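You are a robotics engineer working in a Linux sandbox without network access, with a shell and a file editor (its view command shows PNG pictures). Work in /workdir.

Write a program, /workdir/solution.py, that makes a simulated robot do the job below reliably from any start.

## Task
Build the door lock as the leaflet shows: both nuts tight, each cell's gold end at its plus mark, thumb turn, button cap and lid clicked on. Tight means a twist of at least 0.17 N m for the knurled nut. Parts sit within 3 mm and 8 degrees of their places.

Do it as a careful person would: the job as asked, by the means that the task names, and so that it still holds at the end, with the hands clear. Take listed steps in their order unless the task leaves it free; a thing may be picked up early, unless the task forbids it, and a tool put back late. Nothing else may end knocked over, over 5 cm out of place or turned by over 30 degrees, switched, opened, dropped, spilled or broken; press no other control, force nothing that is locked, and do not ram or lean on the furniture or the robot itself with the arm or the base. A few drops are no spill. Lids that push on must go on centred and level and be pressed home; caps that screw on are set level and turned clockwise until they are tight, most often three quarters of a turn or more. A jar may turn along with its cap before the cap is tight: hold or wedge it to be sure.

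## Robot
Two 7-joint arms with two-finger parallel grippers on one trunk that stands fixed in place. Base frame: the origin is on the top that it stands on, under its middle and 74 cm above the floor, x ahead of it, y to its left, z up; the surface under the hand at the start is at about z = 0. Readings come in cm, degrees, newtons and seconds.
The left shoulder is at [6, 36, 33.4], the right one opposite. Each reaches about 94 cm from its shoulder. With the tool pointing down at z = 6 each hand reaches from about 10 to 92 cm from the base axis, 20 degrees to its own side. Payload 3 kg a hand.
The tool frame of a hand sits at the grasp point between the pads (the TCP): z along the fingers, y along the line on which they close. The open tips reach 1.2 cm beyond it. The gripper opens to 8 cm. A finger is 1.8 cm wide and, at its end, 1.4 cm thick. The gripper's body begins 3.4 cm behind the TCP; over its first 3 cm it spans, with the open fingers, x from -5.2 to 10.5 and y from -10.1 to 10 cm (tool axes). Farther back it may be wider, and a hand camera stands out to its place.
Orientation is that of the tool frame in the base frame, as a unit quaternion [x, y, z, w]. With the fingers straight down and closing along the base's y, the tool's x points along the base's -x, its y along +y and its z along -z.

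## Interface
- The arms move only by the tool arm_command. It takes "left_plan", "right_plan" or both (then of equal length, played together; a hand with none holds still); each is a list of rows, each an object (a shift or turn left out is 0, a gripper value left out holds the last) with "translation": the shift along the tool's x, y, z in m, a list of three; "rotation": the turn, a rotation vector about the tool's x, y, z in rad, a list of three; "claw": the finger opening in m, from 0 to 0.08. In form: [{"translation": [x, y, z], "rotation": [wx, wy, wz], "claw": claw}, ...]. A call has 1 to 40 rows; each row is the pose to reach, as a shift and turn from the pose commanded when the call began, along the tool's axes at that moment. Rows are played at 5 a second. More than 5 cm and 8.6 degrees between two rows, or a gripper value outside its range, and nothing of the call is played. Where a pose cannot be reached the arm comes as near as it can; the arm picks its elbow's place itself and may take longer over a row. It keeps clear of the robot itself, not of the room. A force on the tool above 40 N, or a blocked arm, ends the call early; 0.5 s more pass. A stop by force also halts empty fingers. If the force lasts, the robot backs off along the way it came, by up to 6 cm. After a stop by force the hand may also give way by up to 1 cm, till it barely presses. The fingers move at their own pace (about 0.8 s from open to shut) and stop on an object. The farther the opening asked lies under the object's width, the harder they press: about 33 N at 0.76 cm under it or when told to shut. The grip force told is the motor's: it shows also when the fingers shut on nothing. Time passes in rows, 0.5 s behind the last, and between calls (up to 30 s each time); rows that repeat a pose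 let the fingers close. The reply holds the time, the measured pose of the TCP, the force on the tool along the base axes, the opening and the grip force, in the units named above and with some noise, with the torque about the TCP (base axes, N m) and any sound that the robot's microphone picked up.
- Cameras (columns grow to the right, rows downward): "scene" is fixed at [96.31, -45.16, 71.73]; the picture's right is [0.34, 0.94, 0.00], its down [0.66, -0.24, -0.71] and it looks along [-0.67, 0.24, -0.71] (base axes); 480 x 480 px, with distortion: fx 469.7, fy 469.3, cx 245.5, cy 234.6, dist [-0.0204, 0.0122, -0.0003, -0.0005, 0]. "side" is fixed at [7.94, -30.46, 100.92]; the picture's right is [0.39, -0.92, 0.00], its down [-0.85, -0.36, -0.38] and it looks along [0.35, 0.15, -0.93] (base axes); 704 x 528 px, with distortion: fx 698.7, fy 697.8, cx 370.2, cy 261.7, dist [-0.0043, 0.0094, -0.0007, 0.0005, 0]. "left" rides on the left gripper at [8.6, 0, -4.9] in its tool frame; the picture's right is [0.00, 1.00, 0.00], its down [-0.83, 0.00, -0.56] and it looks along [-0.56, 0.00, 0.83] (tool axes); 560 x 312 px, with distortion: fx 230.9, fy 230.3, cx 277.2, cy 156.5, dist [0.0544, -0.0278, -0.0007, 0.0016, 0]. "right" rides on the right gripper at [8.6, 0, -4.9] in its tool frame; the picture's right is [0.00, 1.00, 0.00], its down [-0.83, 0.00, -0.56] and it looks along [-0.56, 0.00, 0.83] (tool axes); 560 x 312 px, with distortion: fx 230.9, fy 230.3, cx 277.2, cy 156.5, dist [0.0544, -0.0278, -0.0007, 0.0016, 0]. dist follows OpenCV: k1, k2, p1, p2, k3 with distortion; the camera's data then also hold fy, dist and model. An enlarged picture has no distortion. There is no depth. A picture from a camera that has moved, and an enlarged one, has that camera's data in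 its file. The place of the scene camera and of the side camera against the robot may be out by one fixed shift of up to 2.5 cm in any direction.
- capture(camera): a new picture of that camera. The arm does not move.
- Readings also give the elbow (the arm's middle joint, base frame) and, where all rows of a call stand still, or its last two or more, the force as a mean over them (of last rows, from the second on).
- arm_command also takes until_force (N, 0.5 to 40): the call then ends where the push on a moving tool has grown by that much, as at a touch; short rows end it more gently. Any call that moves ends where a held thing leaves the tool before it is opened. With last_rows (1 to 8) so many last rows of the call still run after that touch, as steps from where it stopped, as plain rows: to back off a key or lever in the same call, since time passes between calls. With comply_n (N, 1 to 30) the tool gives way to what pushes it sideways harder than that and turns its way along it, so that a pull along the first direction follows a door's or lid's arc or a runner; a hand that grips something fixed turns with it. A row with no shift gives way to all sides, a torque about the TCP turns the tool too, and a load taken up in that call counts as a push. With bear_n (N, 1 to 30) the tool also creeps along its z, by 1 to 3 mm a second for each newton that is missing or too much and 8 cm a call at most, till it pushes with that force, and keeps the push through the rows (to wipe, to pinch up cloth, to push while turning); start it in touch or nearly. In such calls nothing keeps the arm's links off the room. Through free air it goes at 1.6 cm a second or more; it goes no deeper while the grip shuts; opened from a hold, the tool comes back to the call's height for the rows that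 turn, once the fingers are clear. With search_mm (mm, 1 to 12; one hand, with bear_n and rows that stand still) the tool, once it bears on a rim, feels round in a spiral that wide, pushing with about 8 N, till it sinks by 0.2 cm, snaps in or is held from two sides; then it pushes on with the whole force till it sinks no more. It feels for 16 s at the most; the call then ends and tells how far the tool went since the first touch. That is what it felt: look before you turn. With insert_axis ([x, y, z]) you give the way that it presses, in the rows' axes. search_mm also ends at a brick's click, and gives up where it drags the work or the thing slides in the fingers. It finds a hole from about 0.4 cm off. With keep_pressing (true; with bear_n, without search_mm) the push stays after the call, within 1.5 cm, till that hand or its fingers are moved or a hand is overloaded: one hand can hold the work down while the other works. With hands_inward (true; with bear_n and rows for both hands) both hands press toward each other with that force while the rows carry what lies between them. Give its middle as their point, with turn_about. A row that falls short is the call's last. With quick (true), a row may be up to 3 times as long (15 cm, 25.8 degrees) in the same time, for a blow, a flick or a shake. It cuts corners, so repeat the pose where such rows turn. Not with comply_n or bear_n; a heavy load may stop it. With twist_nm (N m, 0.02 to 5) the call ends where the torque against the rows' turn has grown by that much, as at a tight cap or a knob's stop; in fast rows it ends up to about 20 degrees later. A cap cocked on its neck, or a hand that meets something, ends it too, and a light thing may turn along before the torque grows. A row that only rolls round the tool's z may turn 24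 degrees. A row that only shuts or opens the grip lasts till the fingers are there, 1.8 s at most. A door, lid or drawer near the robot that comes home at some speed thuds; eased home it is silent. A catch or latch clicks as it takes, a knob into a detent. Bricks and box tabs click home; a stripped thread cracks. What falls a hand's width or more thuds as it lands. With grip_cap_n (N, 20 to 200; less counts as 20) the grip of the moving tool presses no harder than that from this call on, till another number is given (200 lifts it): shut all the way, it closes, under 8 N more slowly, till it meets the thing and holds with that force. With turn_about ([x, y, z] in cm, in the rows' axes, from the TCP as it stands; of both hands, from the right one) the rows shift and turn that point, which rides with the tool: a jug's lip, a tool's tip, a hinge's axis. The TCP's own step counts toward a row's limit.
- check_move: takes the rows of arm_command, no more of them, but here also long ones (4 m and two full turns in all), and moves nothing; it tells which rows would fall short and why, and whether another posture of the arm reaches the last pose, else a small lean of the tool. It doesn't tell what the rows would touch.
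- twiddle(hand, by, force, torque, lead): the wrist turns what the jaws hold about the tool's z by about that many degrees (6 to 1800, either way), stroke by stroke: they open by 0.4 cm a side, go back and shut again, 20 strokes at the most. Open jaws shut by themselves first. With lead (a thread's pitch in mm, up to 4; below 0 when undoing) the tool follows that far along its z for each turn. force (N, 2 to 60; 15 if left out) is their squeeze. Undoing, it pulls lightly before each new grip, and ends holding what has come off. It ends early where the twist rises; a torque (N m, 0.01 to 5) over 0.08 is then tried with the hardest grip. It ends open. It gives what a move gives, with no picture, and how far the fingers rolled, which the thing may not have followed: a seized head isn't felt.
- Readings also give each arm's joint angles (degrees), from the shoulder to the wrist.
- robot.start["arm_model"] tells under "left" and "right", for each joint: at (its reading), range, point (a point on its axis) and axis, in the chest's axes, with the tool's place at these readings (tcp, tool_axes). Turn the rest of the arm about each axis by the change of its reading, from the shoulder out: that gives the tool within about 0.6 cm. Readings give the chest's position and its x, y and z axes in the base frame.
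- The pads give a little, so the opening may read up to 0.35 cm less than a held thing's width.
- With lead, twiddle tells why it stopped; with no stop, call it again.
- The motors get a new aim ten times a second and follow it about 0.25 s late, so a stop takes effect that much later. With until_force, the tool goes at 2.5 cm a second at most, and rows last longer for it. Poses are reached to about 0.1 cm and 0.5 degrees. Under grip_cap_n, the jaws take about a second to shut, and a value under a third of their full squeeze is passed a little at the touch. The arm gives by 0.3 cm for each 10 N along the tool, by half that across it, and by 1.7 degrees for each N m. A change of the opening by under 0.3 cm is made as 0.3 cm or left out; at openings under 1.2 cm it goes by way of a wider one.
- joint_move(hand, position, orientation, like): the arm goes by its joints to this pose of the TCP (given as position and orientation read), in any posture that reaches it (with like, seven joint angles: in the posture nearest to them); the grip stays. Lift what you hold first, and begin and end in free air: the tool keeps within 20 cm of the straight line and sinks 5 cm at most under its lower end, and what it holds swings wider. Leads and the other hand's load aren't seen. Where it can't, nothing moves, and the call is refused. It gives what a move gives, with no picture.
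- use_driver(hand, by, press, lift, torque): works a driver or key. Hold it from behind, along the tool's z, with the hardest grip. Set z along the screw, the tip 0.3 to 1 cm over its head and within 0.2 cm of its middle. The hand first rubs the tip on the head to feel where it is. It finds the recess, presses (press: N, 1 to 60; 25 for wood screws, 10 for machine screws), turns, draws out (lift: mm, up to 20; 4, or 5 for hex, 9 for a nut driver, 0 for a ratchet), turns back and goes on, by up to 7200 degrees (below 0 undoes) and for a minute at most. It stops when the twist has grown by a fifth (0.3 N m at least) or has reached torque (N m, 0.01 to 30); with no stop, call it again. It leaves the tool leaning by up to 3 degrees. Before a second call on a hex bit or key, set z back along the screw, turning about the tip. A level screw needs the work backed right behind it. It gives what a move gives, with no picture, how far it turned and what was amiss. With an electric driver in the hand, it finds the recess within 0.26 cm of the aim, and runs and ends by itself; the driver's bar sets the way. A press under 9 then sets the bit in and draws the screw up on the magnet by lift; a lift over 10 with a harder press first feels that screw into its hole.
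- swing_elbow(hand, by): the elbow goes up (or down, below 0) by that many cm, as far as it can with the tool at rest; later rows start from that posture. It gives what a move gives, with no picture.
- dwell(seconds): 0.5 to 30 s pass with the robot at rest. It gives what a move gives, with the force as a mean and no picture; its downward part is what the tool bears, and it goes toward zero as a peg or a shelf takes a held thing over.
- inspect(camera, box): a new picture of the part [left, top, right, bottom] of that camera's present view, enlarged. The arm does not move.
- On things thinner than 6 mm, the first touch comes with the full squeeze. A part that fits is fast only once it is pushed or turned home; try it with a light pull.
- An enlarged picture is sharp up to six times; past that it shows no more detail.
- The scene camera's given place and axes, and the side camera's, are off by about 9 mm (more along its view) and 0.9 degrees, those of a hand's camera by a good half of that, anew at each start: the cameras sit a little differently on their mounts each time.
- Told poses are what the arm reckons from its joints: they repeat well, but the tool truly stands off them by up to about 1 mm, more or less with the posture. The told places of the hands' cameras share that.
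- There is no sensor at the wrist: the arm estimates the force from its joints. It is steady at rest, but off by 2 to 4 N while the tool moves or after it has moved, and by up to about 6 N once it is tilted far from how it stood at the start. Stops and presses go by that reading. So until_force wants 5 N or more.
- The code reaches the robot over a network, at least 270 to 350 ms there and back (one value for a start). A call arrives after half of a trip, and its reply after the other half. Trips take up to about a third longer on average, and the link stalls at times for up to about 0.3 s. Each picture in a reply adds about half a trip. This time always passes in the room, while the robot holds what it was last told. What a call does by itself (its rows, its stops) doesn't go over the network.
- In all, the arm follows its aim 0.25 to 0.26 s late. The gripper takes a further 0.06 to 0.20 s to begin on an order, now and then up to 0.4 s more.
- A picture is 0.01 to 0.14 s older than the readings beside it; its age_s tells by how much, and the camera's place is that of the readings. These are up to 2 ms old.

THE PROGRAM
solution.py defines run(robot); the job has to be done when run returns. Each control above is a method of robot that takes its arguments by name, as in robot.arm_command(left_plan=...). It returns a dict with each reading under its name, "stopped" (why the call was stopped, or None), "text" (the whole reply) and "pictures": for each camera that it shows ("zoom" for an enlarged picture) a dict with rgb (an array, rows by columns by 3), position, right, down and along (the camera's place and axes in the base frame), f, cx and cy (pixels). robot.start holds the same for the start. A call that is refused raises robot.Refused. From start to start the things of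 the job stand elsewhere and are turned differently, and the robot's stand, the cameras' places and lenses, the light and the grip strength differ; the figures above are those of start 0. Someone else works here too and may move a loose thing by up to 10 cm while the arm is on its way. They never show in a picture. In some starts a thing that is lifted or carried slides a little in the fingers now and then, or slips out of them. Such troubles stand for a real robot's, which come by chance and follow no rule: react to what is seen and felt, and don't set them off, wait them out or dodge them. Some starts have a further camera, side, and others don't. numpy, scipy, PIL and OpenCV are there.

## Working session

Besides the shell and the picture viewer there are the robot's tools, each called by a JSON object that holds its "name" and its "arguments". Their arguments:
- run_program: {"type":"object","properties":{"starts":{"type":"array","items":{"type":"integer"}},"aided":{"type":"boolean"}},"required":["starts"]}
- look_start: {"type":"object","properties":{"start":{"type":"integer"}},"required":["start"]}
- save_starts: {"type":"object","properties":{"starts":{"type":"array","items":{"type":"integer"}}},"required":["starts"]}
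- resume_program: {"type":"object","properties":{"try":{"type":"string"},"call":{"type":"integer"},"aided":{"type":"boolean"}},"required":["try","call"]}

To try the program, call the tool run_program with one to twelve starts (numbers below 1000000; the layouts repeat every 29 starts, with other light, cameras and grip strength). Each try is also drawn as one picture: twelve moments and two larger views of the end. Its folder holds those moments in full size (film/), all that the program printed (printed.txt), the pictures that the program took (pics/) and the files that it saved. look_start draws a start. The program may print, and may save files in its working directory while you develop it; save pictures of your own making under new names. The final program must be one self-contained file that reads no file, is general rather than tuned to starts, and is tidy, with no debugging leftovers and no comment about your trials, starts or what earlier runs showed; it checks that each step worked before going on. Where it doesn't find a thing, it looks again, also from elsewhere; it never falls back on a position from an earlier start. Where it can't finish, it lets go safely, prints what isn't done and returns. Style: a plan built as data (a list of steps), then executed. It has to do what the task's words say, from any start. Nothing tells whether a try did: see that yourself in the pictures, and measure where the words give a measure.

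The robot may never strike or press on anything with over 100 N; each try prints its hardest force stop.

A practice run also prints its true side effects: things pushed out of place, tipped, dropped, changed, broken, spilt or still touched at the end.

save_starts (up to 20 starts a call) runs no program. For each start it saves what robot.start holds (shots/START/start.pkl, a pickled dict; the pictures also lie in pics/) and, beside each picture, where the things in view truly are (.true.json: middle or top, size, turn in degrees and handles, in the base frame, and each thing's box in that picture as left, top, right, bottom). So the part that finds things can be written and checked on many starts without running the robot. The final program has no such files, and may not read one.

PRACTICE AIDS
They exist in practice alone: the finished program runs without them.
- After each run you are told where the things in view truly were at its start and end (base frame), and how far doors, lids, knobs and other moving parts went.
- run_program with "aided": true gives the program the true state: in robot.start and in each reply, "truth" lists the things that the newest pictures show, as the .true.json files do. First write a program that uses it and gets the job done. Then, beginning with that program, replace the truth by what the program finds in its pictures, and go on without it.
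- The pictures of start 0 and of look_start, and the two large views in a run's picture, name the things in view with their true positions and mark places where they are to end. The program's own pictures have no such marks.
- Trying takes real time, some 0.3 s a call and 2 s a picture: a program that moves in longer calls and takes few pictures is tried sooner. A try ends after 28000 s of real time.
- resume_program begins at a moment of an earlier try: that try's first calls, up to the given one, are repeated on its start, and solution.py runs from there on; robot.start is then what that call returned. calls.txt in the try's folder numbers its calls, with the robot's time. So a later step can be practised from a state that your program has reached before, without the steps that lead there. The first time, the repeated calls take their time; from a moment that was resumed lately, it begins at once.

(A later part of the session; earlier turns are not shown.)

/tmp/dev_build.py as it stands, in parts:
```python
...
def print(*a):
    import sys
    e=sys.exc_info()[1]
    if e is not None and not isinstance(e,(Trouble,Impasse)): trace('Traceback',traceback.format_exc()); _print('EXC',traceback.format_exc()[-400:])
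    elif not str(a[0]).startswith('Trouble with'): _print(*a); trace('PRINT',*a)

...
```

{"name": "resume_program", "arguments": {"try": "060_start152", "call": 982, "aided": true}}

```text
start 152: the program ran to its end; ended at 2063 s after 1 calls; force stops 0; side effects: dl button is still touched; picture: runs/065_start152/film.png
truly, at the start (base frame, cm): dead bolt middle [38.8, -33.8, 0.7], turned -28.0 degrees; round buzzer middle [52.3, -20.9, 0.7], turned -135.0 degrees; worm motor middle [18.2, 17.3, 0.9], turned -96.0 degrees; large gear middle [22.4, -26.3, 0.8], turned -3.0 degrees; small gear middle [16.6, -19.5, 0.8], turned -60.0 degrees; circuit board middle [18.8, 7.9, 0.8], turned 44.0 degrees; lock cover middle [71.1, -28.1, 2.3], turned -157.0 degrees; teal cell middle [27.6, 12.7, 0.7], turned -16.0 degrees; teal cell middle [22.0, 2.8, 0.7], turned 167.0 degrees; teal cell middle [35.7, 1.1, 1.2], turned -39.0 degrees; teal cell middle [38.9, 7.7, 0.7], turned -153.0 degrees; knurled nut middle [47.3, -30.5, 0.7], turned -26.0 degrees; knurled nut middle [52.6, -33.0, 0.7], turned -25.0 degrees; thumb turn middle [48.7, -23.6, 1.1], turned 66.0 degrees; red button cap middle [47.1, -14.9, 0.6], turned 132.0 degrees; battery lid middle [44.3, -8.4, 1.6], turned 50.0 degrees
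truly, at the end (base frame, cm): dead bolt middle [32.7, -36.4, 0.7], turned -35.0 degrees; round buzzer middle [39.2, -18.2, 2.3], turned 121.0 degrees; worm motor middle [35.2, -15.7, 2.5], turned -45.0 degrees; large gear middle [35.0, -18.7, 3.0], turned 41.0 degrees; small gear middle [37.6, -20.3, 3.0], turned 92.0 degrees; circuit board middle [18.8, 7.9, 0.8], turned 44.0 degrees; lock cover middle [34.5, -19.5, 3.9], turned -45.0 degrees; teal cell middle [28.7, -13.9, 2.4], turned 139.0 degrees; teal cell middle [26.3, -11.4, 2.3], turned 135.0 degrees; teal cell middle [24.9, -10.1, 2.3], turned -44.0 degrees; teal cell middle [27.5, -12.7, 2.3], turned -45.0 degrees; knurled nut middle [35.7, -15.3, 5.7], turned -114.0 degrees; knurled nut middle [40.7, -20.2, 5.7], turned 129.0 degrees; thumb turn middle [48.7, -23.6, 1.1], turned 66.0 degrees; red button cap middle [47.1, -14.8, 0.6], turned 132.0 degrees; battery lid middle [44.3, -8.4, 1.6], turned 50.0 degrees
t: 2061.3
left_position: [47.19, -14.81, 1.43]
left_orientation: [0.999, 0.035, 0.002, 0.0]
left_force: [0.1, -0.5, -0.3]
left_mean force: [0.15, -0.55, -0.39]
left_ft_torque: [0.12, -0.05, 0.0]
left_gripper_width: 1.79
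left_grip_force: 23.3
left_joint angles: [49.9, 45.8, 1.2, 100.5, -1.7, 33.6, -123.9]
left_elbow: [24.18, 14.19, 49.5]
right_position: [-21.54, -63.68, 49.09]
right_orientation: [0.924, 0.384, 0.0, -0.001]
right_force: [0.5, 0.1, 0.2]
right_mean force: [0.53, 0.07, 0.27]
right_ft_torque: [0.1, 0.04, 0.03]
right_gripper_width: 3.25
right_grip_force: 0.2
right_joint angles: [-130.7, -30.2, -3.1, 125.1, -1.7, 85.0, 1.6]
right_elbow: [11.39, -29.09, 64.9]
left joints allow a turn about the tool's z of: [110.0, -280.0]
chest position: [0.0, -0.01, 33.41]
chest axes: [[1.0, 0.0, 0.0], [0.0, 1.0, 0.0], [0.0, 0.0, 1.0]]
t: 2062.7
left_position: [47.19, -14.81, 1.43]
left_orientation: [0.999, 0.035, 0.002, 0.0]
left_force: [0.3, -0.5, -0.2]
left_mean force: [0.15, -0.54, -0.32]
left_ft_torque: [0.11, -0.03, 0.0]
left_gripper_width: 1.79
left_grip_force: 23.7
left_joint angles: [49.9, 45.8, 1.2, 100.5, -1.7, 33.6, -123.9]
left_elbow: [24.18, 14.19, 49.5]
right_position: [-21.54, -63.67, 49.09]
right_orientation: [0.924, 0.384, 0.0, -0.001]
right_force: [0.7, 0.1, 0.5]
right_mean force: [0.54, 0.07, 0.29]
right_ft_torque: [0.1, 0.05, 0.03]
right_gripper_width: 3.25
right_grip_force: 0.1
right_joint angles: [-130.7, -30.2, -3.1, 125.1, -1.7, 85.0, 1.6]
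right_elbow: [11.39, -29.09, 64.9]
chest position: [0.0, -0.01, 33.41]
chest axes: [[1.0, 0.0, 0.0], [0.0, 1.0, 0.0], [0.0, 0.0, 1.0]]
```

```bash
cd /workdir && cat solution.py && ls runs | tail -3
```

```text
def run(robot):
    print(robot.start['text'][:1800])
    print(robot.dwell(seconds=0.5)['text'][:1800])
063_start152
064_start152
065_start152
```

{"name": "resume_program", "arguments": {"try": "060_start152", "call": 1036, "aided": true}}

```text
start 152: the program ran to its end; ended at 2176 s after 1 calls; force stops 0; side effects: dl turn is still touched; picture: runs/066_start152/film.png
truly, at the start (base frame, cm): dead bolt middle [38.8, -33.8, 0.7], turned -28.0 degrees; round buzzer middle [52.3, -20.9, 0.7], turned -135.0 degrees; worm motor middle [18.2, 17.3, 0.9], turned -96.0 degrees; large gear middle [22.4, -26.3, 0.8], turned -3.0 degrees; small gear middle [16.6, -19.5, 0.8], turned -60.0 degrees; circuit board middle [18.8, 7.9, 0.8], turned 44.0 degrees; lock cover middle [71.1, -28.1, 2.3], turned -157.0 degrees; teal cell middle [27.6, 12.7, 0.7], turned -16.0 degrees; teal cell middle [22.0, 2.8, 0.7], turned 167.0 degrees; teal cell middle [35.7, 1.1, 1.2], turned -39.0 degrees; teal cell middle [38.9, 7.7, 0.7], turned -153.0 degrees; knurled nut middle [47.3, -30.5, 0.7], turned -26.0 degrees; knurled nut middle [52.6, -33.0, 0.7], turned -25.0 degrees; thumb turn middle [48.7, -23.6, 1.1], turned 66.0 degrees; red button cap middle [47.1, -14.9, 0.6], turned 132.0 degrees; battery lid middle [44.3, -8.4, 1.6], turned 50.0 degrees
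truly, at the end (base frame, cm): dead bolt middle [32.7, -36.4, 0.7], turned -35.0 degrees; circuit board middle [18.8, 7.9, 0.8], turned 44.0 degrees; lock cover middle [34.5, -19.5, 3.9], turned -45.0 degrees; teal cell middle [28.7, -13.9, 2.4], turned 139.0 degrees; teal cell middle [26.3, -11.4, 2.3], turned 135.0 degrees; teal cell middle [24.9, -10.1, 2.3], turned -44.0 degrees; teal cell middle [27.5, -12.7, 2.3], turned -45.0 degrees; knurled nut middle [35.7, -15.3, 5.7], turned -114.0 degrees; knurled nut middle [40.7, -20.2, 5.7], turned 129.0 degrees; thumb turn middle [35.0, -18.7, 7.3], turned -45.0 degrees; red button cap middle [29.5, -19.6, 5.6], turned -84.0 degrees; battery lid middle [44.3, -8.4, 1.6], turned 50.0 degrees; cell rest middle [34.1, 2.4, 0.5], turned -39.0 degrees; leaflet middle [56.5, 8.4, 13.3], turned -45.0 degrees
t: 2174.4
left_position: [34.97, -18.7, 9.56]
left_orientation: [0.38, 0.925, -0.001, -0.002]
left_force: [0.3, -0.7, 2.5]
left_ft_torque: [0.14, 0.0, 0.09]
left_gripper_width: 0.0
left_grip_force: 28.0
left_joint angles: [57.7, 31.5, 4.5, 111.7, -3.5, 37.1, 19.6]
left_elbow: [17.97, 15.78, 55.98]
right_position: [-21.58, -63.7, 49.07]
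right_orientation: [0.923, 0.384, 0.0, -0.001]
right_force: [0.1, -0.4, 0.8]
right_ft_torque: [0.14, -0.09, -0.02]
right_gripper_width: 3.25
right_grip_force: 0.1
right_joint angles: [-130.6, -30.2, -3.2, 125.1, -1.7, 85.0, 1.7]
right_elbow: [11.28, -28.99, 64.88]
left joints allow a turn about the tool's z of: [260.0, -130.0]
chest position: [0.0, -0.01, 33.41]
chest axes: [[1.0, 0.0, 0.0], [0.0, 1.0, 0.0], [0.0, 0.0, 1.0]]
stopped in row 24 (left hand): the force on the tool changed by as much as was asked; the commanded pose now lies on the row's line, as far along as the tool got
t: 2175.8
left_position: [34.97, -18.7, 9.57]
left_orientation: [0.38, 0.925, -0.001, -0.002]
left_force: [0.4, -0.9, 1.5]
left_mean force: [0.39, -0.75, 1.71]
left_ft_torque: [0.15, 0.0, 0.09]
left_gripper_width: 0.0
left_grip_force: 28.3
left_joint angles: [57.7, 31.5, 4.5, 111.7, -3.5, 37.1, 19.6]
left_elbow: [17.97, 15.79, 56.1]
right_position: [-21.58, -63.69, 49.07]
right_orientation: [0.923, 0.384, 0.0, -0.001]
right_force: [0.0, -0.3, 0.6]
right_mean force: [0.01, -0.31, 0.77]
right_ft_torque: [0.14, -0.1, -0.02]
right_gripper_width: 3.25
right_grip_force: 0.0
right_joint angles: [-130.6, -30.2, -3.2, 125.1, -1.7, 85.0, 1.7]
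right_elbow: [11.28, -28.99, 64.88]
chest position: [0.0, -0.01, 33.41]
chest axes: [[1.0, 0.0, 0.0], [0.0, 1.0, 0.0], [0.0, 0.0, 1.0]]
```

```bash
cd /workdir && cp final_v5.py solution.py && cat runs/060_start152/printed.txt; ls runs/060_start152/film runs/066_start152/film; ls runs/060_start152/pics | wc -l; ls runs/060_start152/pics | tail -12; cat near.py where.py
```

```text
Trouble with the board: it does not lie as it did.
Trouble with the board: it is not under the hand.
The lock is built.
runs/060_start152/film:
00_0s.png
01_51s.png
02_113s.png
03_212s.png
04_347s.png
05_533s.png
06_772s.png
07_957s.png
08_1185s.png
09_1549s.png
10_1906s.png
11_2243s.png

runs/066_start152/film:
00_2060s.png
01_2060s.png
02_2060s.png
03_2169s.png
04_2169s.png
05_2169s.png
06_2169s.png
07_2169s.png
08_2169s.png
09_2176s.png
10_2176s.png
11_2176s.png
538
939_zoom.json
939_zoom.png
946_right.json
946_right.png
947_zoom.json
947_zoom.png
949_zoom.json
949_zoom.png
955_zoom.json
955_zoom.png
956_right.json
956_right.png
"""near.py run x y z first last count [width cm]: crops round a point from the run's own hand pictures"""
import sys,glob,json,os,cv2,numpy as np
run=sys.argv[1]; P=np.array(list(map(float,sys.argv[2:5]))); a,b,n=map(int,sys.argv[5:8]); W=float(sys.argv[8]) if len(sys.argv)>8 else 12
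hits=[]
for f in sorted(glob.glob(f'runs/{run}/pics/*.json'),key=lambda f:int(os.path.basename(f).split('_')[0])):
    k=int(os.path.basename(f).split('_')[0])
    if not a<=k<=b: continue
    j=json.load(open(f)); d=P-np.array(j['position']); z=d@np.array(j['along'])
    if z<3: continue
    fx=j.get('f',j.get('fx')); u=j['cx']+fx*d@np.array(j['right'])/z; v=j['cy']+fx*d@np.array(j['down'])/z
    im=cv2.imread(f[:-5]+'.png'); h,w=im.shape[:2]
    if 0.1*w<u<0.9*w and 0.1*h<v<0.9*h and fx/z>18:
        s=400/(W*fx/z); M=np.array([[s,0,200-s*u],[0,s,200-s*v]]); c=cv2.warpAffine(im,M,(400,400),flags=cv2.INTER_CUBIC)
        cv2.putText(c,os.path.basename(f)[:-5],(4,16),0,.5,(0,0,255),1); hits.append(c)
print(len(hits))
hits=[hits[i] for i in np.unique(np.linspace(0,len(hits)-1,n).round().astype(int))]
while len(hits)%4: hits.append(np.zeros((400,400,3),np.uint8))
cv2.imwrite('view/a.png',np.vstack([np.hstack(hits[i:i+4]) for i in range(0,len(hits),4)]))
"""where.py run first last: the hand camera's place at each picture, with the calls between"""
import sys,glob,json,os,numpy as np
run,a,b=sys.argv[1],int(sys.argv[2]),int(sys.argv[3]); last=None
for f in sorted(glob.glob(f'runs/{run}/pics/*.json'),key=lambda f:int(os.path.basename(f).split('_')[0])):
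    k=int(os.path.basename(f).split('_')[0]); j=json.load(open(f)); p=np.round(j['position']).astype(int).tolist()
    if a<=k<=b and p!=last: print(os.path.basename(f)[:-5].replace('_zoom','z'),p,end='; ')
    last=p
```

View /workdir/runs/060_start152/film.png

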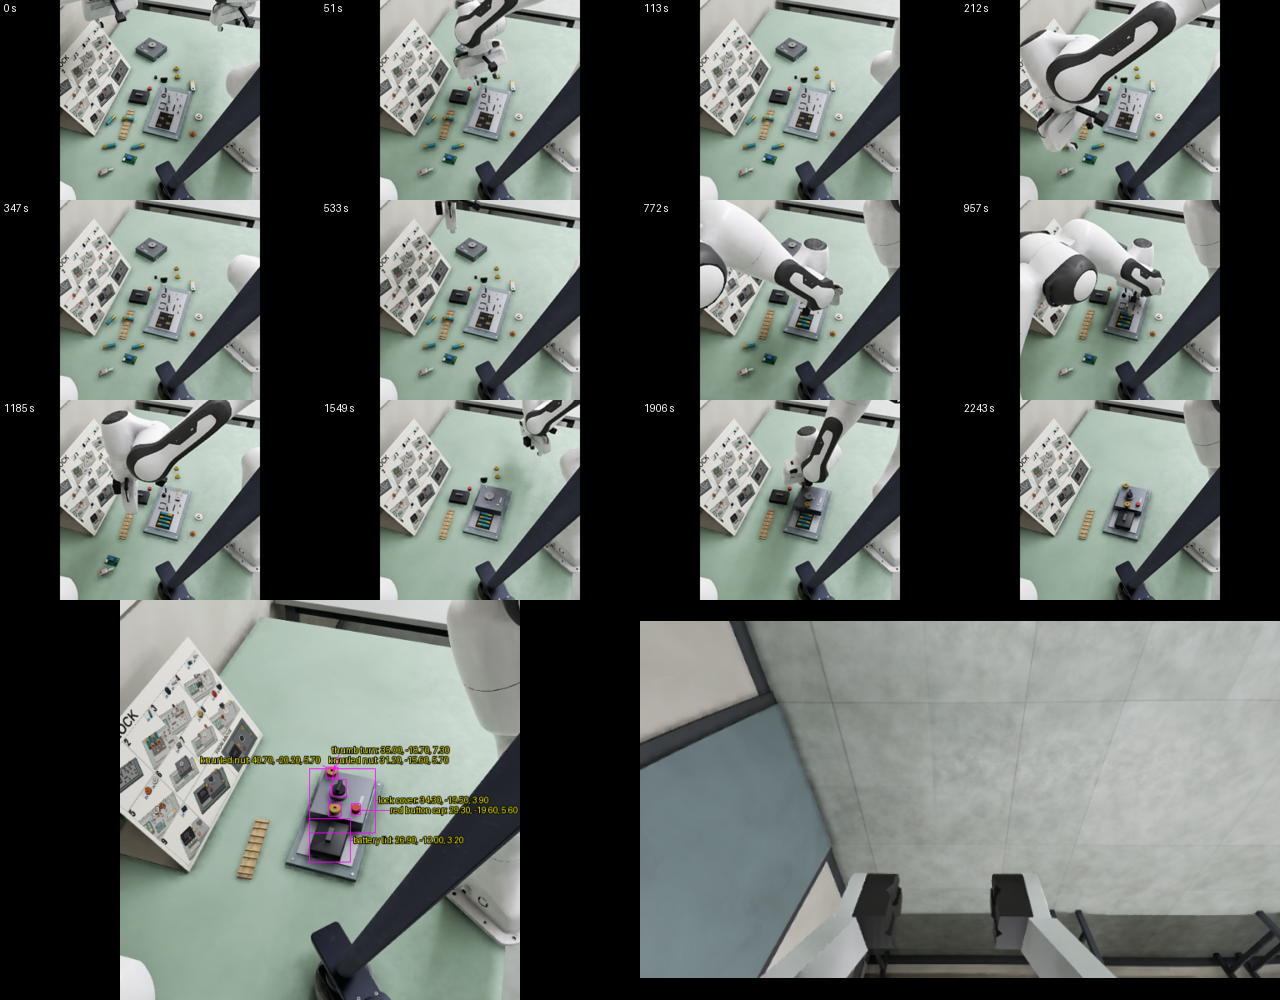

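View /workdir/runs/066_start152/film.png

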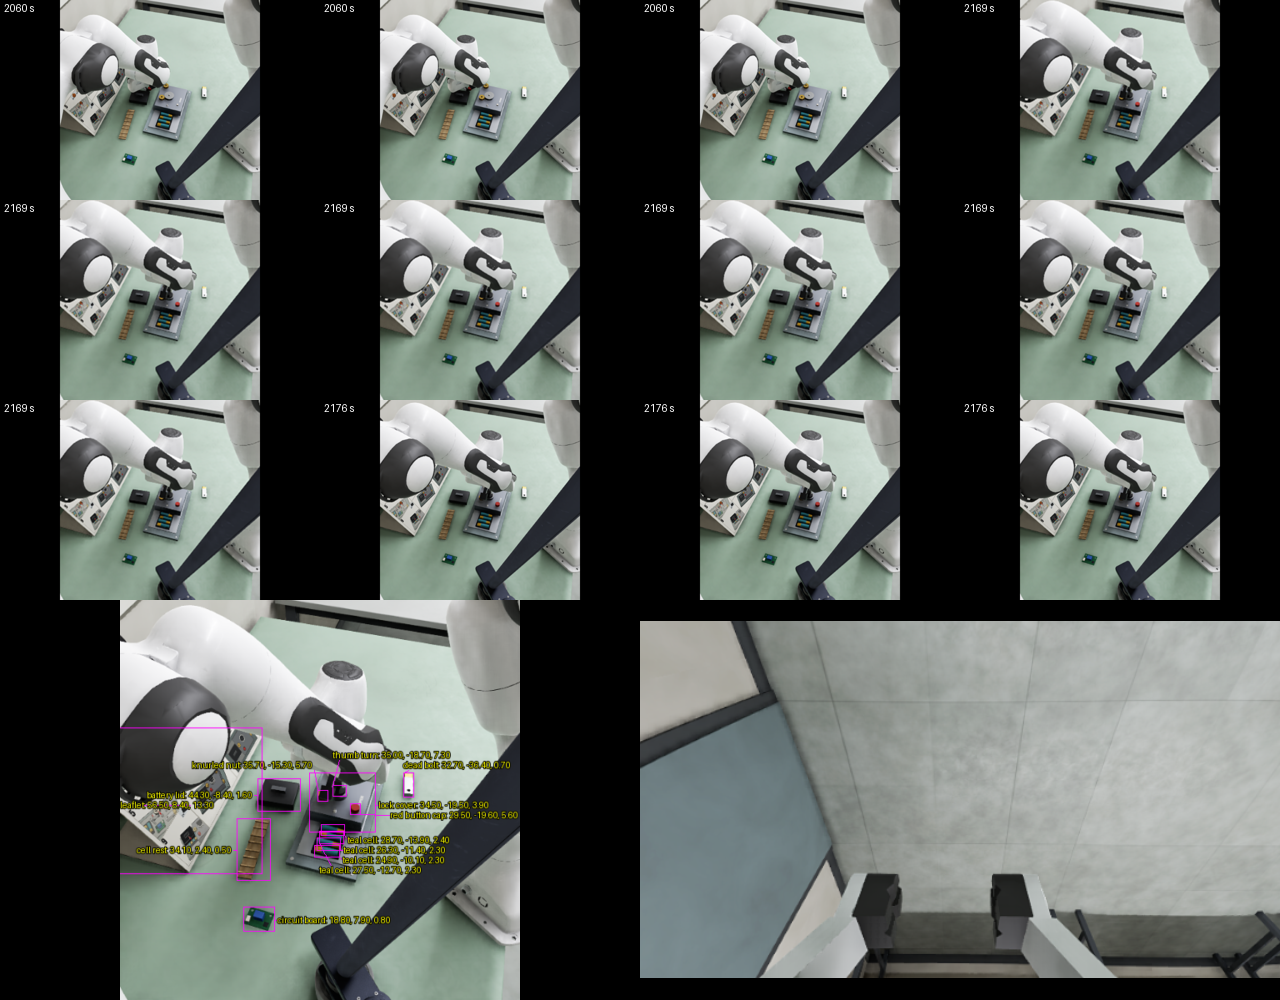

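```bash
cd /workdir && sed -n 364,580p runs/060_start152/calls.txt | awk '{d=$2-p; p=$2; printf "%s:%s%.1f ", $1, substr($4,1,1), d}' | fold -w 200; echo; sed -n '417p;486p;556p' runs/060_start152/calls.txt; python where.py 060_start152 0 2000 | fold -w 220 | tail -22
```

```text
364:j775.6 365:j2.0 366:j3.2 367:j2.6 368:j2.5 369:j3.4 370:a2.0 371:c0.3 372:i0.6 373:a4.7 374:i0.4 375:a2.2 376:a2.4 377:a2.7 378:j2.2 379:j2.2 380:i0.4 381:a5.1 382:a2.6 383:a1.3 384:a2.6 385:j3.5 
386:j2.8 387:j3.1 388:j2.9 389:j2.1 390:a1.6 391:c0.4 392:i0.7 393:a4.7 394:i0.3 395:a2.0 396:a1.9 397:a3.4 398:j3.9 399:j4.0 400:a3.4 401:i0.3 402:c0.7 403:a1.5 404:a2.7 405:a1.1 406:a1.4 407:a1.5 40
8:a1.4 409:a1.5 410:a5.5 411:a1.2 412:a2.0 413:a5.6 414:a1.4 415:a2.4 416:i0.4 417:j5.1 418:j3.7 419:a1.4 420:c0.3 421:i0.6 422:a4.4 423:i0.3 424:a2.4 425:a1.8 426:a2.5 427:j3.4 428:a3.2 429:i0.3 430:
c0.7 431:a1.5 432:a2.4 433:a1.1 434:a1.2 435:a2.5 436:i0.3 437:j3.2 438:a1.3 439:c0.3 440:i0.6 441:a4.7 442:i0.3 443:a2.2 444:a1.7 445:a2.6 446:j2.1 447:a3.5 448:i0.3 449:c0.6 450:a1.8 451:a3.1 452:a3
.8 453:a1.9 454:a3.9 455:a1.8 456:a1.0 457:a1.9 458:a2.4 459:i0.3 460:j2.8 461:j1.8 462:j3.1 463:j2.5 464:j2.3 465:j3.2 466:a1.4 467:c0.4 468:i0.6 469:a1.6 470:j4.5 471:a1.5 472:c0.3 473:i0.5 474:i0.7
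 475:i0.6 476:i0.6 477:i0.6 478:i0.6 479:j2.8 480:a1.4 481:c0.4 482:i0.6 483:a4.7 484:i0.3 485:a2.8 486:j2.2 487:c0.4 488:i0.8 489:j5.1 490:a1.7 491:i0.3 492:j5.0 493:a1.0 494:i0.3 495:j3.8 496:a1.0 4
97:i0.4 498:j17.5 499:a1.0 500:i0.4 501:j5.0 502:a1.1 503:i0.3 504:j4.5 505:j4.3 506:a1.0 507:i0.4 508:j12.4 509:j4.1 510:c0.4 511:j3.8 512:j3.3 513:j3.1 514:j2.8 515:j2.9 516:j2.9 517:j1.6 518:j1.7 5
19:j2.0 520:j2.2 521:c0.4 522:j4.1 523:j3.6 524:c0.4 525:i0.5 526:j33.0 527:j2.9 528:j3.4 529:j2.5 530:j3.2 531:j3.3 532:c0.3 533:j4.1 534:c0.3 535:j3.0 536:j2.6 537:c0.4 538:j4.1 539:j3.2 540:j2.1 54
1:c0.4 542:i0.7 543:i0.9 544:i0.9 545:i0.7 546:j6.2 547:j1.9 548:j3.3 549:j3.1 550:j2.5 551:j2.1 552:j2.1 553:c0.3 554:i0.6 555:j2.8 556:j2.4 557:a1.0 558:c0.3 559:i0.6 560:i0.6 561:i0.6 562:i0.6 563:
i0.7 564:i0.6 565:j5.1 566:a1.1 567:c0.3 568:i0.5 569:j2.7 570:j1.8 571:a1.6 572:c0.4 573:i0.5 574:a6.3 575:i0.4 576:i2.5 577:a2.2 578:a2.0 579:a2.7 580:j2.1 
417 897.4 s joint_move
486 1021.5 s joint_move
556 1228.3 s joint_move
000_left [47, -6, 40]; 000_scene [-23, 16, 88]; 000_side [13, -26, 113]; 000_right [31, -50, 33]; 005_left [37, -4, 44]; 010_left [31, -15, 27]; 037_right [29, -16, 27]; 060_left [14, -27, 31]; 067_left [25, 7, 36]; 078_
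left [58, -22, 31]; 088_right [34, -48, 36]; 100_right [-9, 9, 31]; 112_right [26, 23, 30]; 117_right [76, -48, 36]; 124_right [34, 2, 36]; 133_right [-9, -5, 31]; 148_right [42, -2, 31]; 151_right [-1, 5, 36]; 155_right
 [40, -8, 36]; 159_right [15, 3, 30]; 163_right [11, 10, 30]; 166_right [38, -31, 36]; 179_right [-19, 14, 30]; 199_right [-27, -5, 25]; 213_left [14, -27, 24]; 218_left [30, -3, 24]; 221_left [52, -25, 41]; 222z [52, -2
5, 40]; 226_left [4, 11, 40]; 231_left [-4, -12, 24]; 240_right [72, -57, 41]; 243_right [35, 5, 41]; 251_left [42, -2, 40]; 252z [42, -2, 41]; 261_right [-25, -13, 34]; 266_right [20, 5, 34]; 269_right [40, -8, 41]; 273
_right [26, 19, 34]; 275_right [20, -4, 34]; 277_right [16, 20, 41]; 282_right [38, -31, 41]; 287_right [25, 3, 41]; 290_right [20, 12, 34]; 299_left [29, 7, 18]; 303z [29, 7, 9]; 310z [19, -4, 10]; 326z [17, -6, 19]; 33
0_left [30, 1, 18]; 333z [31, 1, 9]; 341z [32, -17, 10]; 356z [34, -16, 19]; 365_right [27, 2, 16]; 368z [29, 3, 7]; 375z [55, -27, 16]; 386_left [54, -6, 18]; 389z [55, -6, 9]; 397z [21, -7, 10]; 413z [19, -9, 19]; 421_
right [19, 15, 18]; 424z [19, 15, 9]; 430z [48, -20, 18]; 445z [48, -20, 9]; 453z [35, -20, 10]; 468z [37, -18, 19]; 472_left [44, -23, 17]; 476z [44, -23, 9]; 482z [39, -10, 10]; 489z [39, -10, 19]; 492_left [30, -30, 1
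8]; 495z [30, -30, 9]; 501z [29, -18, 10]; 513z [29, -18, 19]; 521_right [25, 14, 18]; 526_right [29, -17, 32]; 536_right [13, 2, 18]; 539z [13, 2, 9]; 542_right [19, 6, 31]; 546z [17, 10, 41]; 549z [33, -6, 37]; 552z [5
, -6, 37]; 555z [36, 0, 41]; 559z [22, 15, 33]; 563z [48, 16, 37]; 566_right [15, 13, 36]; 579_left [-3, -10, 31]; 583_left [50, -18, 35]; 591_right [24, 21, 30]; 593_right [40, 0, 31]; 597_right [15, -2, 30]; 602_right 
[-32, 9, 36]; 614_right [74, -46, 36]; 619_right [29, -17, 32]; 628_right [53, -24, 27]; 633_right [28, 20, 18]; 637z [28, 20, 9]; 644z [63, -23, 18]; 655_left [50, -11, 18]; 658z [50, -10, 9]; 666z [24, -14, 11]; 674z [
24, -14, 19]; 682_right [17, 10, 18]; 685z [17, 10, 9]; 695z [41, -21, 10]; 706z [41, -21, 19]; 717_left [31, -26, 18]; 720z [31, -26, 9]; 726z [41, -13, 15]; 733z [41, -13, 19]; 736_left [23, -14, 18]; 739z [23, -14, 9]
; 745z [29, -23, 12]; 753z [29, -23, 19]; 761_right [66, -35, 22]; 764z [65, -35, 12]; 775z [37, -19, 19]; 783z [43, -22, 19]; 792_left [56, -32, 17]; 795z [56, -33, 9]; 802z [22, -16, 14]; 939z [22, -14, 19]; 946_right 
[44, -33, 17]; 949z [44, -32, 9]; 955z [49, -22, 14]; 1041z [49, -23, 19]; 1048_left [55, -14, 17]; 1051z [56, -14, 9]; 1057z [23, -14, 13]; 1069z [23, -14, 19]; 1072_left [57, -27, 18]; 1075z [57, -27, 10]; 1082z [46, -
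23, 18]; 1089_left [46, -10, 18]; 1092z [46, -10, 9]; 1098z [29, -13, 15]; 1111z [29, -13, 19]; 1114_left [50, -2, 20]; 1117z [50, -2, 11]; 1123z [22, -8, 16]; 1137z [21, -6, 19]; 1139z [25, -11, 23]; 
```

```bash
cd /workdir && cat src/h_look.py
```

```text
# ---------------------------------------------------------------- looking round

LOOSE = sorted((RACK, *PARTS), key=lambda kind: -kind.radius)
FACING_THE_ROBOT = range(-165, 0, 15)
PATIENCE_S = 7200


class Station:
    """The robot at its table: moves the hands about and keeps track of what lies where.

    `suspects` are lacking parts as seen with little trust, and `phantoms` the places at which such a sight proved wrong.
    `doubted` are the places of strays that gave trouble, and `misread` those where one view alone is not believed for now.
    """

    def __init__(self, robot):
        self.room, self.bench = Room(), Bench()
        self.link = Link(robot, self.room)
        self.arms = {hand: Arm(hand, self.link, self.room) for hand in HANDS}
        self.surveyed, self.suspects, self.phantoms = False, [], []
        self.doubted, self.misread = [], []
        self.vain_searches = 0

    @property
    def base(self):
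        return self.bench.first(BASE)

    def mind_the_time(self):
        if self.link.readings['t'] > PATIENCE_S:
            raise Impasse('the job takes too long')

    # -- moving

    def rise(self, arm, height=CLEAR_HEIGHT):
        """Draws the hand back from the work, gently at first; by its joints if it cannot go straight."""
        if arm.at[2, 3] < height - 0.5:
            start, end = arm.aim[2, 3], height + 2 * abs(arm.aim[2, 0])
            levels = start + np.cumsum([GENTLE] * 4 + [1.2] + [2.5] * 8)
            with suppress(Shortfall):
                arm.path([raised(arm.aim, level) for level in (*levels[levels < end], end)])
            if arm.at[2, 3] < height - 1.5:
                arm.swing(arm.overhead)

    def waits(self, hand):
        return np.abs(JOINT_WEIGHT * (self.room.posture[hand] - self.room.parked[hand])).max() < 15

    def park(self, arm):
        if not self.waits(arm.name):
            self.rise(arm)
            arm.travel(self.room.parked[arm.name])

    def go(self, arm, posture):
        if not arm.load:
            self.rise(arm)
        self.park(self.arms[OTHER[arm.name]])
        arm.travel(posture)

    def go_look(self, point, distances, hands=HANDS, yaws=range(0, 360, 45), leans=(30, 15, 0), earlier=()):
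        """Brings a hand's camera over a point, from another side than in the earlier pictures, and gives that arm."""
        self.mind_the_time()
        options = []
        for hand, distance, lean, yaw in itertools.product(hands, distances, leans, yaws):
            tool = tool_at((0, 0, 0), yaw + yaw_of(self.base.at), lean)
            tool = shift(*(point - apply(tool @ MOUNT, [0, 0, distance]))) @ tool
            q, cost = self.room.choices(hand, tool)
            if len(q):
                alike = sum(20 * np.exp(-(tilt_of(inv(picture.at) @ tool @ MOUNT) / 25) ** 2) for picture in earlier)
                options.append((cost[0] + alike + (yaw % 180 > 0) + abs(leans[0] - lean) / 8 + 3 * self.waits(hand), hand, q[0]))
        if not options:
            raise Trouble('no hand can look there')
        _, hand, q = min(options, key=lambda option: option[0])
        self.go(self.arms[hand], q)
        return self.arms[hand]

    # -- seeing

    def view(self, arm, picture, thing, *its_parts):
        """A picture with the solids that may hide parts of a thing in it."""
        return picture, [*self.bench.solids(thing.xy, thing.kind.radius + 10, [thing, *its_parts]),
                         *placed(finger_solids(arm.width), picture.tool)]

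    def in_sight(self, arm, picture, points, without=()):
        """Which points show well in a hand's picture."""
        eye = picture.at[:3, 3]
        local = apply(inv(picture.at), points)
        clear = picture.inside(picture.pixels(local), 3) & (norm(local[:, :2]) < 1.4 * local[:, 2])
        clear &= norm((points - eye)[:, :2]) < 1.3 * (eye - points)[:, 2]
        solids = [*self.bench.solids(eye, 99, without), *self.room.tall, *placed(finger_solids(arm.width), picture.tool)]
        clear[clear] = ~blocked(eye, points[clear], solids) & ~self.room.hides(eye, points[clear], arm.name)
        return clear

    def shows(self, arm, picture, thing):
        """The share of a thing's top that would show in the picture; none if the picture's border cuts it."""
        if not picture.inside(picture.project(thing.surround(0))).all():
            return 0.0
        top = apply(thing.at, np.vstack(list(probes(thing.kind)[0].values())) + [0, 0, 0.05])
        return self.in_sight(arm, picture, top, [thing]).mean()

    def examine(self, arm, thing, margin=1.0):
        """Takes a close look at where a thing is thought to be and sets its pose right; tells whether it is there."""
        picture = arm.close_up(thing.surround(margin + thing.strayed / 2))
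        kinds = sorted(thing.kind.part.lies if thing.strayed else [thing.kind], key=lambda kind: kind is not thing.kind)
        LAST[:] = []
        guess = pose((*thing.xy, self.bench.ground(thing)), yaw_of(thing.at))
        found = identify(self.view(arm, picture, thing), kinds, guess, thing in self.bench.things)
        trace('examine', thing.kind.name, thing.at[:3, 3], yaw_of(thing.at), found and round(tilt_of(found[0].rest)), [f'{tilt_of(k.rest):.0f}:{e:.2f}/{s:.2f}' for k, e, s, *_ in LAST], truly(self.link, thing.kind.part, found[1] @ found[0].rest if found else thing.at))
        if found:
            thing.kind, thing.at = found
        return bool(found)

    def notice(self, arm):
        """Forgets the things that have left their places in the hand's view, and adds those that are lacking."""
        picture = arm.picture()
        for thing in [t for t in self.bench.things if t.kind.part in PARTS and not (t.fitted or t.perched)]:
            unlike = likeness(picture, thing.kind, thing.at) < 0.4 or abs(thing.at[2, 3] - self.bench.ground(thing)) > 0.3
            if unlike and self.shows(arm, picture, thing) > 0.9 and not self.examine(arm, thing):
                self.bench.forget(thing)
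        eye = picture.at[:3, 3]
        picture.account_for([*self.bench.solids(eye, 99), *self.room.tall, *placed(finger_solids(arm.width), picture.tool)])
        for part in filter(self.bench.lacks, LOOSE):
            hits = [(score + 0.1 * (kind is part), Thing(kind, at)) for kind in (part.lies if self.surveyed else [part])
                    for score, at in spot(picture, kind, eye, 1.3 * eye[2], self.bench.lacks(part) + 2,
                                          usable=lambda points: self.in_sight(arm, picture, points)) if score > 0.36]
            tried = []
            for score, thing in sorted(hits, key=lambda hit: -hit[0]):
                if (self.bench.lacks(part) and all(norm(thing.xy - xy) > 1.2 for xy in tried) and self.bench.has_room(thing)
                        and all(norm(thing.xy - xy) > 5 for xy in self.misread) and self.shows(arm, picture, thing) > 0.75):
                    tried.append(thing.xy)
                    trace('  hit', part.name, tilt_of(thing.kind.rest), score)
                    thing.strayed = self.surveyed
                    if self.examine(arm, thing) and self.bench.has_room(thing):
                        self.bench.things.append(thing)
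                        picture.account_for(thing.solids)
        return picture

    def search(self, kinds, around):
        """Looks over the table, near a point first and then again from other heights, till none of these kinds is lacking."""
        if self.vain_searches > 1:
            raise Impasse(f'the {next(filter(self.bench.lacks, kinds)).name} is nowhere to be found')
        grid = apply(self.base.at, list(itertools.product(range(-66, 67, 3), range(-33, 43, 3), [0.7])))
        grid = grid[~blocked(np.array([*self.base.xy, 999]), grid, self.base.solids + self.room.tall)]
        grid = grid[cdist(grid, list(SHOULDER.values())).min(1) < 95]
        for distances in ((30, 35), (23, 40)):
            unseen = grid
            while len(unseen) > len(grid) / 60 and any(map(self.bench.lacks, kinds)):
                worth = (cdist(unseen, unseen) < 18) @ np.exp(-norm(unseen[:, :2] - around[:2]) / 20)
                target = unseen[worth.argmax()]
                unseen = unseen[norm(unseen - target) > 6]
                with suppress(Trouble):
                    arm = self.go_look(target, distances)
                    trace('station', arm.name, apply(inv(self.base.at), target), self.link.readings['t'])
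                    unseen = unseen[~self.in_sight(arm, self.notice(arm), unseen)]
        self.vain_searches += any(map(self.bench.lacks, kinds))

    def glance(self, xy):
        """Looks down on a place for lacking parts, and trusts only those that lie well clear of other things."""
        known = list(self.bench.things)
        with suppress(Trouble):
            self.notice(self.go_look(np.array([*xy, 0.7]), (30, 35)))
        self.bench.things = [thing for thing in self.bench.things if thing in known or self.bench.clearance(thing) > 1.5]

    def study(self, xy, reach=7.5, earlier=()):
        """Looks at a place from three sides for the parts that are lacking, however they lie; again if in doubt."""
        middle, pictures, views = np.array([*xy, 2.5]), list(earlier), []
        span = reach + max(part.radius for part in PARTS if self.bench.lacks(part))
        solids = [*self.bench.solids(xy, span + 3), *self.room.tall]
        for leans in ((30, 15), (5, 15), (5, 15)):
            with suppress(Trouble):
                arm = self.go_look(middle, (span + 23, span + 19), leans=leans, earlier=pictures)
                arm.grip(8)
                pictures.append(arm.close_up(circle(*middle, span)))
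                views.append((pictures[-1], solids + placed(finger_solids(arm.width), pictures[-1].tool)))
        for part in filter(self.bench.lacks, PARTS) if len(views) > 1 else ():
            LAST[:] = []
            trust, kind, at = discover(views, part, middle, reach, solids, self.phantoms)
            trace('study', part.name, middle, len(views), trust, reach, kind and (round(tilt_of(kind.rest)), apply(at, kind.middle).round(1).tolist(), round(tilt_of(at))), [f'{e:.2f}/{c:.2f}' for k, e, c, *_ in sorted(LAST, key=lambda x: -x[1] * x[2])[:3]], truth_of(self.link, part))
            if trust >= 1:
                self.bench.things.append(self.bench.stray(kind, at))
            elif trust:
                self.suspects.append((trust, self.bench.stray(kind, at)))
                if not earlier:
                    self.study(apply(at, kind.middle)[:2], 2.5, pictures)

    def seek(self, around):
        """Looks for the parts that have gone from a place: there, on the things near it, on the table, and on the rest."""
        tops = [*apply(self.base.at, [(x, 0, 0) for x in (-8, 0, 8)])[:, :2],
                *(t.xy for t in self.bench.things if t.kind in (COVER, LID, RACK) and not t.fitted)]
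        tops.sort(key=lambda xy: norm(xy - around))
        near, far = ([partial(self.study, xy) for xy in tops if low < norm(xy - around) <= high] for low, high in ((4, 18), (18, 999)))
        self.suspects = []
        for look in (partial(self.glance, around), partial(self.study, around), *near, partial(self.search, PARTS, around), *far):
            if any(map(self.bench.lacks, PARTS)):
                look()
        for _, thing in sorted(self.suspects, key=lambda suspect: -suspect[0]):
            if self.bench.lacks(thing.kind.part):
                self.bench.things.append(thing)
        self.misread = []

    def doubt(self, thing):
        """Notes trouble with a stray. It may lie on something, so every second time it is to be found from several sides."""
        self.doubted.append(thing.xy)
        if sum(norm(thing.xy - xy) < 3 for xy in self.doubted) % 2 == 0:
            self.misread.append(thing.xy)
            if thing in self.bench.things:
                self.bench.forget(thing)

    # -- getting to know the place

    def survey(self):
        """Finds the base, the leaflet and the parts, and tells at which end of each slot the plus mark is."""
        leaflet = self.find_base()
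        for arm in sorted(self.arms.values(), key=lambda arm: self.waits(arm.name)):
            plus_ends = next(filter(None, (self.calibrate(arm, way) for way in (0, 15, 30, 8, 22))), None)
            if not plus_ends:
                raise Trouble(f'the {arm.name} camera does not show the base clearly')
            self.notice(arm)
        self.room.tall = [LEAFLET_STAND.moved(self.base.at @ leaflet)]
        self.bench.fixed = np.array([point for point in self.room.tall[0].skin(0.5) if point[2] < 7])
        self.search(LOOSE, self.base.xy)
        self.surveyed = True
        return plus_ends

    def find_base(self):
        """Finds the base in any picture and makes sure of it from above; tells the leaflet's pose in its frame."""
        pictures, guesses = [Picture(data) for data in self.link.robot.start['pictures'].values()], []
        for attempt in range(6):
            guesses += [hit for picture in pictures for hit in spot(picture, BASE, (35, 0), 55, yaws=FACING_THE_ROBOT)[:1]]
            guesses.sort(key=lambda hit: hit[0])
            trace('base', [round(g[0], 2) for g in guesses])
            pictures = []
            with suppress(Trouble):
                if not guesses or guesses[-1][0] < 0.65 - 0.05 * attempt:
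                    pictures = self.draw_back(15 * attempt)
                    continue
                guess = guesses.pop()[1]
                self.bench.things = [Thing(BASE, guess, True)]
                self.room.furnish(guess, BEHIND_BASE.moved(guess))
                pictures = [self.go_look(apply(guess, [0, 13, 0]), (38, 44), yaws=range(10 * attempt, 360, 45)).picture()]
                base = self.locate(pictures[0], guess)
                leaflet, shown = spot_leaflet(pictures[0], base, placed(finger_solids(8), pictures[0].tool))
                trace('leaflet', untwist(inv(base) @ leaflet), shown)
                if shown < 14 - 3 * attempt:
                    continue
                self.base.at = base
                self.room.furnish(base, LEAFLET_STAND.moved(leaflet))
                return inv(base) @ leaflet
        raise Trouble('the base and the leaflet are not to be found')

    def draw_back(self, swing):
        """Takes the hands up and outward, and gives new pictures from all cameras."""
        for arm in self.arms.values():
            arm.travel(folded(arm.q[0] + swing * np.sign(SHOULDER[arm.name][1]), *FOLDS[3]))
        return [Picture(self.link.call('capture', camera=name)['pictures'][name]) for name in self.link.robot.start['pictures']]

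    def locate(self, picture, guess):
        """The pose of the base, which stands near a guess and is turned about the same; its slots look all alike."""
        view = picture, placed(finger_solids(8), picture.tool)
        starts = [guess, *(at for _, at in spot(picture, BASE, guess[:3, 3], 6, 2, yaw_of(guess) + np.arange(-10, 11, 5))[:2])]
        fits = [fit([view], BASE.solids, at @ shift(1.8 * slots), (3, 2, 0.3, 1, 1, 4), 1.3) for at in starts for slots in range(-2, 3)]
        trace('locate base', [(untwist(inv(guess) @ f[0])[[0, 1, 5]].round(1).tolist(), round(f[1], 2)) for f in sorted(fits, key=lambda f: -f[1])[:3]])
        at, edges = max(fits, key=lambda found: found[1], default=(None, 0))
        if edges < 0.56:
            raise Trouble('the base is not in view')
        return pose((*at[:2, 3], 0), yaw_of(at))

    def calibrate(self, arm, way):
        """Finds how the camera sits on the hand, from the fingers and the level base, and reads the plus marks."""
        with suppress(Trouble):
            self.go_look(self.base.at[:3, 3], (23, 27), [arm.name], range(way, 360, 45))
            arm.grip(7)
            whole = arm.picture()
            arm.mount, _ = mount_by_fingers(whole, arm.width)
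            whole.at = whole.tool @ MOUNT @ arm.mount
            base = self.locate(whole, self.base.at)
            holder, works = (arm.close_up(apply(base, [(x * side, y, 2) for x in (0, 11) for y in (-6, 6)])) for side in (-1, 1))
            marks = arm.close_up(apply(arm.at, np.vstack([m.points for m in finger_marks(arm.width)])))
            views = [(picture, placed(finger_solids(arm.width), picture.tool)) for picture in (whole, holder, works)]
            for _ in range(3):
                arm.mount, fingers = mount_by_fingers(marks, arm.width, arm.mount)
                for picture, _ in views:
                    picture.at = picture.tool @ MOUNT @ arm.mount
                seen, edges = fit(views, BASE.solids, base, (1, 1, 1, 2, 2, 3))
                arm.mount = mount_by_base(whole, seen)
                base = whole.tool @ MOUNT @ arm.mount @ inv(whole.at) @ seen
            gold = [[sample(shade(holder, 'gold'), holder.project(apply(seen, plus_mark(slot, end)))[None]).mean()
                     for end in (1, -1)] for slot in SLOTS]
            lead = np.array(gold) @ [1, -1]
            trace('calibrated', arm.name, untwist(arm.mount), base[:3, 3], yaw_of(base), seen[2, 3], fingers, edges, lead)
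            if fingers > 0.35 and edges > 0.6 and np.abs(lead).min() > 0.25:
                self.base.at = pose((*base[:2, 3], 0), yaw_of(base))
                return np.sign(lead).tolist()
        return None
```

```bash
cd /workdir && wc -l runs/066_start152/calls.txt runs/065_start152/calls.txt && head -3 runs/066_start152/calls.txt && python - <<'EOF'
import numpy as np
def load(r):
    return {int(l.split()[0]):(float(l.split()[1]),l.split()[3]) for l in open(f'runs/{r}/calls.txt') if l[0].isdigit()}
a,b=load('060_start152'),load('066_start152')
out=[]
for k in range(2,1037):
    if k in b and k-1 in b:
        da,db=a[k][0]-a[k-1][0],b[k][0]-b[k-1][0]
        if abs(da-db)>0.25: out.append(f'{k}{a[k][1][0]} {da:.1f}/{db:.1f}')
print(len(out)); print('; '.join(out))
EOF
```

```text
 1037 runs/066_start152/calls.txt
  983 runs/065_start152/calls.txt
 2020 total
1 4.5 s joint_move
2 7.0 s joint_move
3 8.9 s joint_move
4
982a 1.5/-5.9; 989a 3.2/2.4; 991a 1.3/1.8; 995a 5.5/6.4
```

```bash
cd /workdir && python - <<'EOF'
def load(r):
    return {int(l.split()[0]):(float(l.split()[1]),l.split()[3]) for l in open(f'runs/{r}/calls.txt') if l[0].isdigit()}
a=load('060_start152')
for r in ('062_start152','063_start152','064_start152','065_start152'):
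    b=load(r); out=[]
    for k in range(2,1037):
        if k in b and k-1 in b:
            da,db=a[k][0]-a[k-1][0],b[k][0]-b[k-1][0]
            if abs(da-db)>0.25: out.append(f'{k}{a[k][1][0]} {da:.1f}/{db:.1f}')
    print(r,len(b),len(out)); print('; '.join(out))
EOF
```

```text
062_start152 254 26
77j 3.4/3.0; 86j 1.5/2.3; 99j 4.8/4.0; 100j 3.1/3.8; 113j 6.6/5.8; 118j 2.4/1.7; 149j 10.2/11.0; 155j 2.6/3.3; 157j 2.4/3.1; 159j 2.3/3.0; 164j 2.5/1.5; 168j 2.5/1.9; 170j 3.0/3.5; 171j 3.5/2.8; 179j 2.3/2.9; 180j 2.1/2.8; 198j 2.1/2.7; 199j 2.0/2.7; 208j 2.3/2.9; 209j 3.0/2.2; 210j 2.1/2.9; 216j 3.7/3.2; 222j 4.9/5.6; 250j 3.5/2.9; 251j 2.8/3.3; 253j 2.8/2.2
063_start152 255 2
254j 2.1/4.0; 255a 1.6/1.3
064_start152 560 36
254j 2.1/4.0; 264j 1.7/2.4; 265a 3.5/4.2; 275a 5.6/5.3; 304a 5.4/5.9; 313j 2.7/3.4; 314j 2.7/2.4; 317a 1.5/2.3; 324a 3.4/2.7; 332j 3.2/2.5; 364j 3.6/2.9; 370a 2.0/1.2; 373a 4.7/5.4; 386j 2.8/3.5; 387j 3.1/2.6; 388j 2.9/2.1; 397a 3.4/2.6; 404a 2.7/2.4; 406a 1.4/1.7; 410a 5.5/5.9; 444a 1.7/2.0; 451a 3.1/3.4; 457a 1.9/1.4; 460j 2.8/3.3; 464j 2.3/3.1; 465j 3.2/2.4; 469a 1.6/2.4; 512j 3.3/5.5; 513j 3.1/3.6; 517j 1.6/2.4; 519j 2.0/2.3; 528j 3.4/2.6; 529j 2.5/3.2; 530j 3.2/2.7; 533j 4.1/4.9; 539j 3.2/2.6
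065_start152 983 87
560i 0.6/7.8; 616j 2.4/3.1; 618a 2.0/1.2; 644j 3.7/2.9; 645j 1.8/2.5; 646j 1.9/2.5; 648j 2.4/1.6; 649j 2.7/2.0; 652a 2.0/1.4; 684a 4.7/2.6; 686a 1.2/1.5; 691j 2.7/2.1; 693j 2.8/2.1; 694j 2.7/1.9; 695a 2.2/1.5; 706j 1.7/2.4; 719j 5.4/4.6; 722j 2.2/3.0; 739a 2.8/2.2; 742a 1.6/1.3; 747a 3.8/3.5; 748a 1.9/1.5; 758a 1.9/1.5; 762a 4.5/4.9; 763a 1.3/1.9; 767a 3.4/3.8; 772a 3.3/4.1; 773a 2.1/1.4; 778a 1.7/1.4; 782a 3.3/3.7; 783a 1.7/1.4; 787a 3.8/3.3; 788a 1.7/1.4; 792a 3.6/4.1; 793a 1.7/1.4; 796a 1.2/1.6; 797a 3.3/4.9; 798a 1.6/1.2; 807a 3.6/3.3; 808a 1.7/1.2; 812a 3.3/2.2; 817a 4.1/1.3; 821a 1.2/2.2; 822a 3.2/3.5; 827a 3.8/2.5; 828a 1.7/1.4; 829a 1.6/1.3; 832a 4.0/1.5; 833a 1.7/1.4; 834a 1.6/1.2; 837a 3.6/1.4; 839a 1.7/1.1; 841a 1.3/1.6; 842a 3.6/5.5; 847a 3.7/1.4; 849a 1.6/1.0; 852a 3.6/1.3; 854a 1.6/1.0; 857a 3.3/1.4; 858a 1.7/1.4; 859a 1.6/1.1; 862a 1.4/4.5; 863a 1.2/1.9; 867a 1.4/4.4; 868a 1.5/1.9; 871j 5.8/6.7; 872j 2.1/2.8; 874j 3.0/2.2; 876a 1.2/2.0; 883a 3.2/2.4; 891a 6.7/4.7; 902a 5.1/4.6; 903a 1.6/1.9; 908a 1.7/1.3; 912a 4.6/5.4; 917a 4.7/5.8; 926a 1.3/1.6; 927a 4.7/5.0; 938a 1.6/1.2; 952a 7.0/4.6; 957a 5.8/6.2; 967a 1.3/1.7; 971j 3.6/3.3; 972j 2.3/3.0; 973j 2.3/2.9; 974j 2.5/3.3; 983a 2.4/1.4
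```

```bash
cd /workdir && cat > solution.py <<'EOF'
def run(robot):
    print([l for l in robot.dwell(seconds=0.5)['text'].split('\n') if 'stop' in l])
EOF
```

```text
(no output)
```

{"name": "resume_program", "arguments": {"try": "060_start152", "call": 1068, "aided": true}}

```text
start 152: the program ran to its end; ended at 2238 s after 1 calls; force stops 0; side effects: none; picture: runs/067_start152/film.png
truly, at the start (base frame, cm): dead bolt middle [38.8, -33.8, 0.7], turned -28.0 degrees; round buzzer middle [52.3, -20.9, 0.7], turned -135.0 degrees; worm motor middle [18.2, 17.3, 0.9], turned -96.0 degrees; large gear middle [22.4, -26.3, 0.8], turned -3.0 degrees; small gear middle [16.6, -19.5, 0.8], turned -60.0 degrees; circuit board middle [18.8, 7.9, 0.8], turned 44.0 degrees; lock cover middle [71.1, -28.1, 2.3], turned -157.0 degrees; teal cell middle [27.6, 12.7, 0.7], turned -16.0 degrees; teal cell middle [22.0, 2.8, 0.7], turned 167.0 degrees; teal cell middle [35.7, 1.1, 1.2], turned -39.0 degrees; teal cell middle [38.9, 7.7, 0.7], turned -153.0 degrees; knurled nut middle [47.3, -30.5, 0.7], turned -26.0 degrees; knurled nut middle [52.6, -33.0, 0.7], turned -25.0 degrees; thumb turn middle [48.7, -23.6, 1.1], turned 66.0 degrees; red button cap middle [47.1, -14.9, 0.6], turned 132.0 degrees; battery lid middle [44.3, -8.4, 1.6], turned 50.0 degrees
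truly, at the end (base frame, cm): dead bolt middle [32.7, -36.4, 0.7], turned -35.0 degrees; circuit board middle [18.8, 7.9, 0.8], turned 44.0 degrees; lock cover middle [34.5, -19.5, 3.9], turned -45.0 degrees; teal cell middle [28.7, -13.9, 2.4], turned 139.0 degrees; knurled nut middle [35.7, -15.3, 5.7], turned -114.0 degrees; knurled nut middle [40.7, -20.2, 5.7], turned 129.0 degrees; thumb turn middle [35.0, -18.7, 7.3], turned -45.0 degrees; red button cap middle [29.5, -19.6, 5.6], turned -84.0 degrees; battery lid middle [26.9, -12.0, 3.2], turned 135.0 degrees
[]
```

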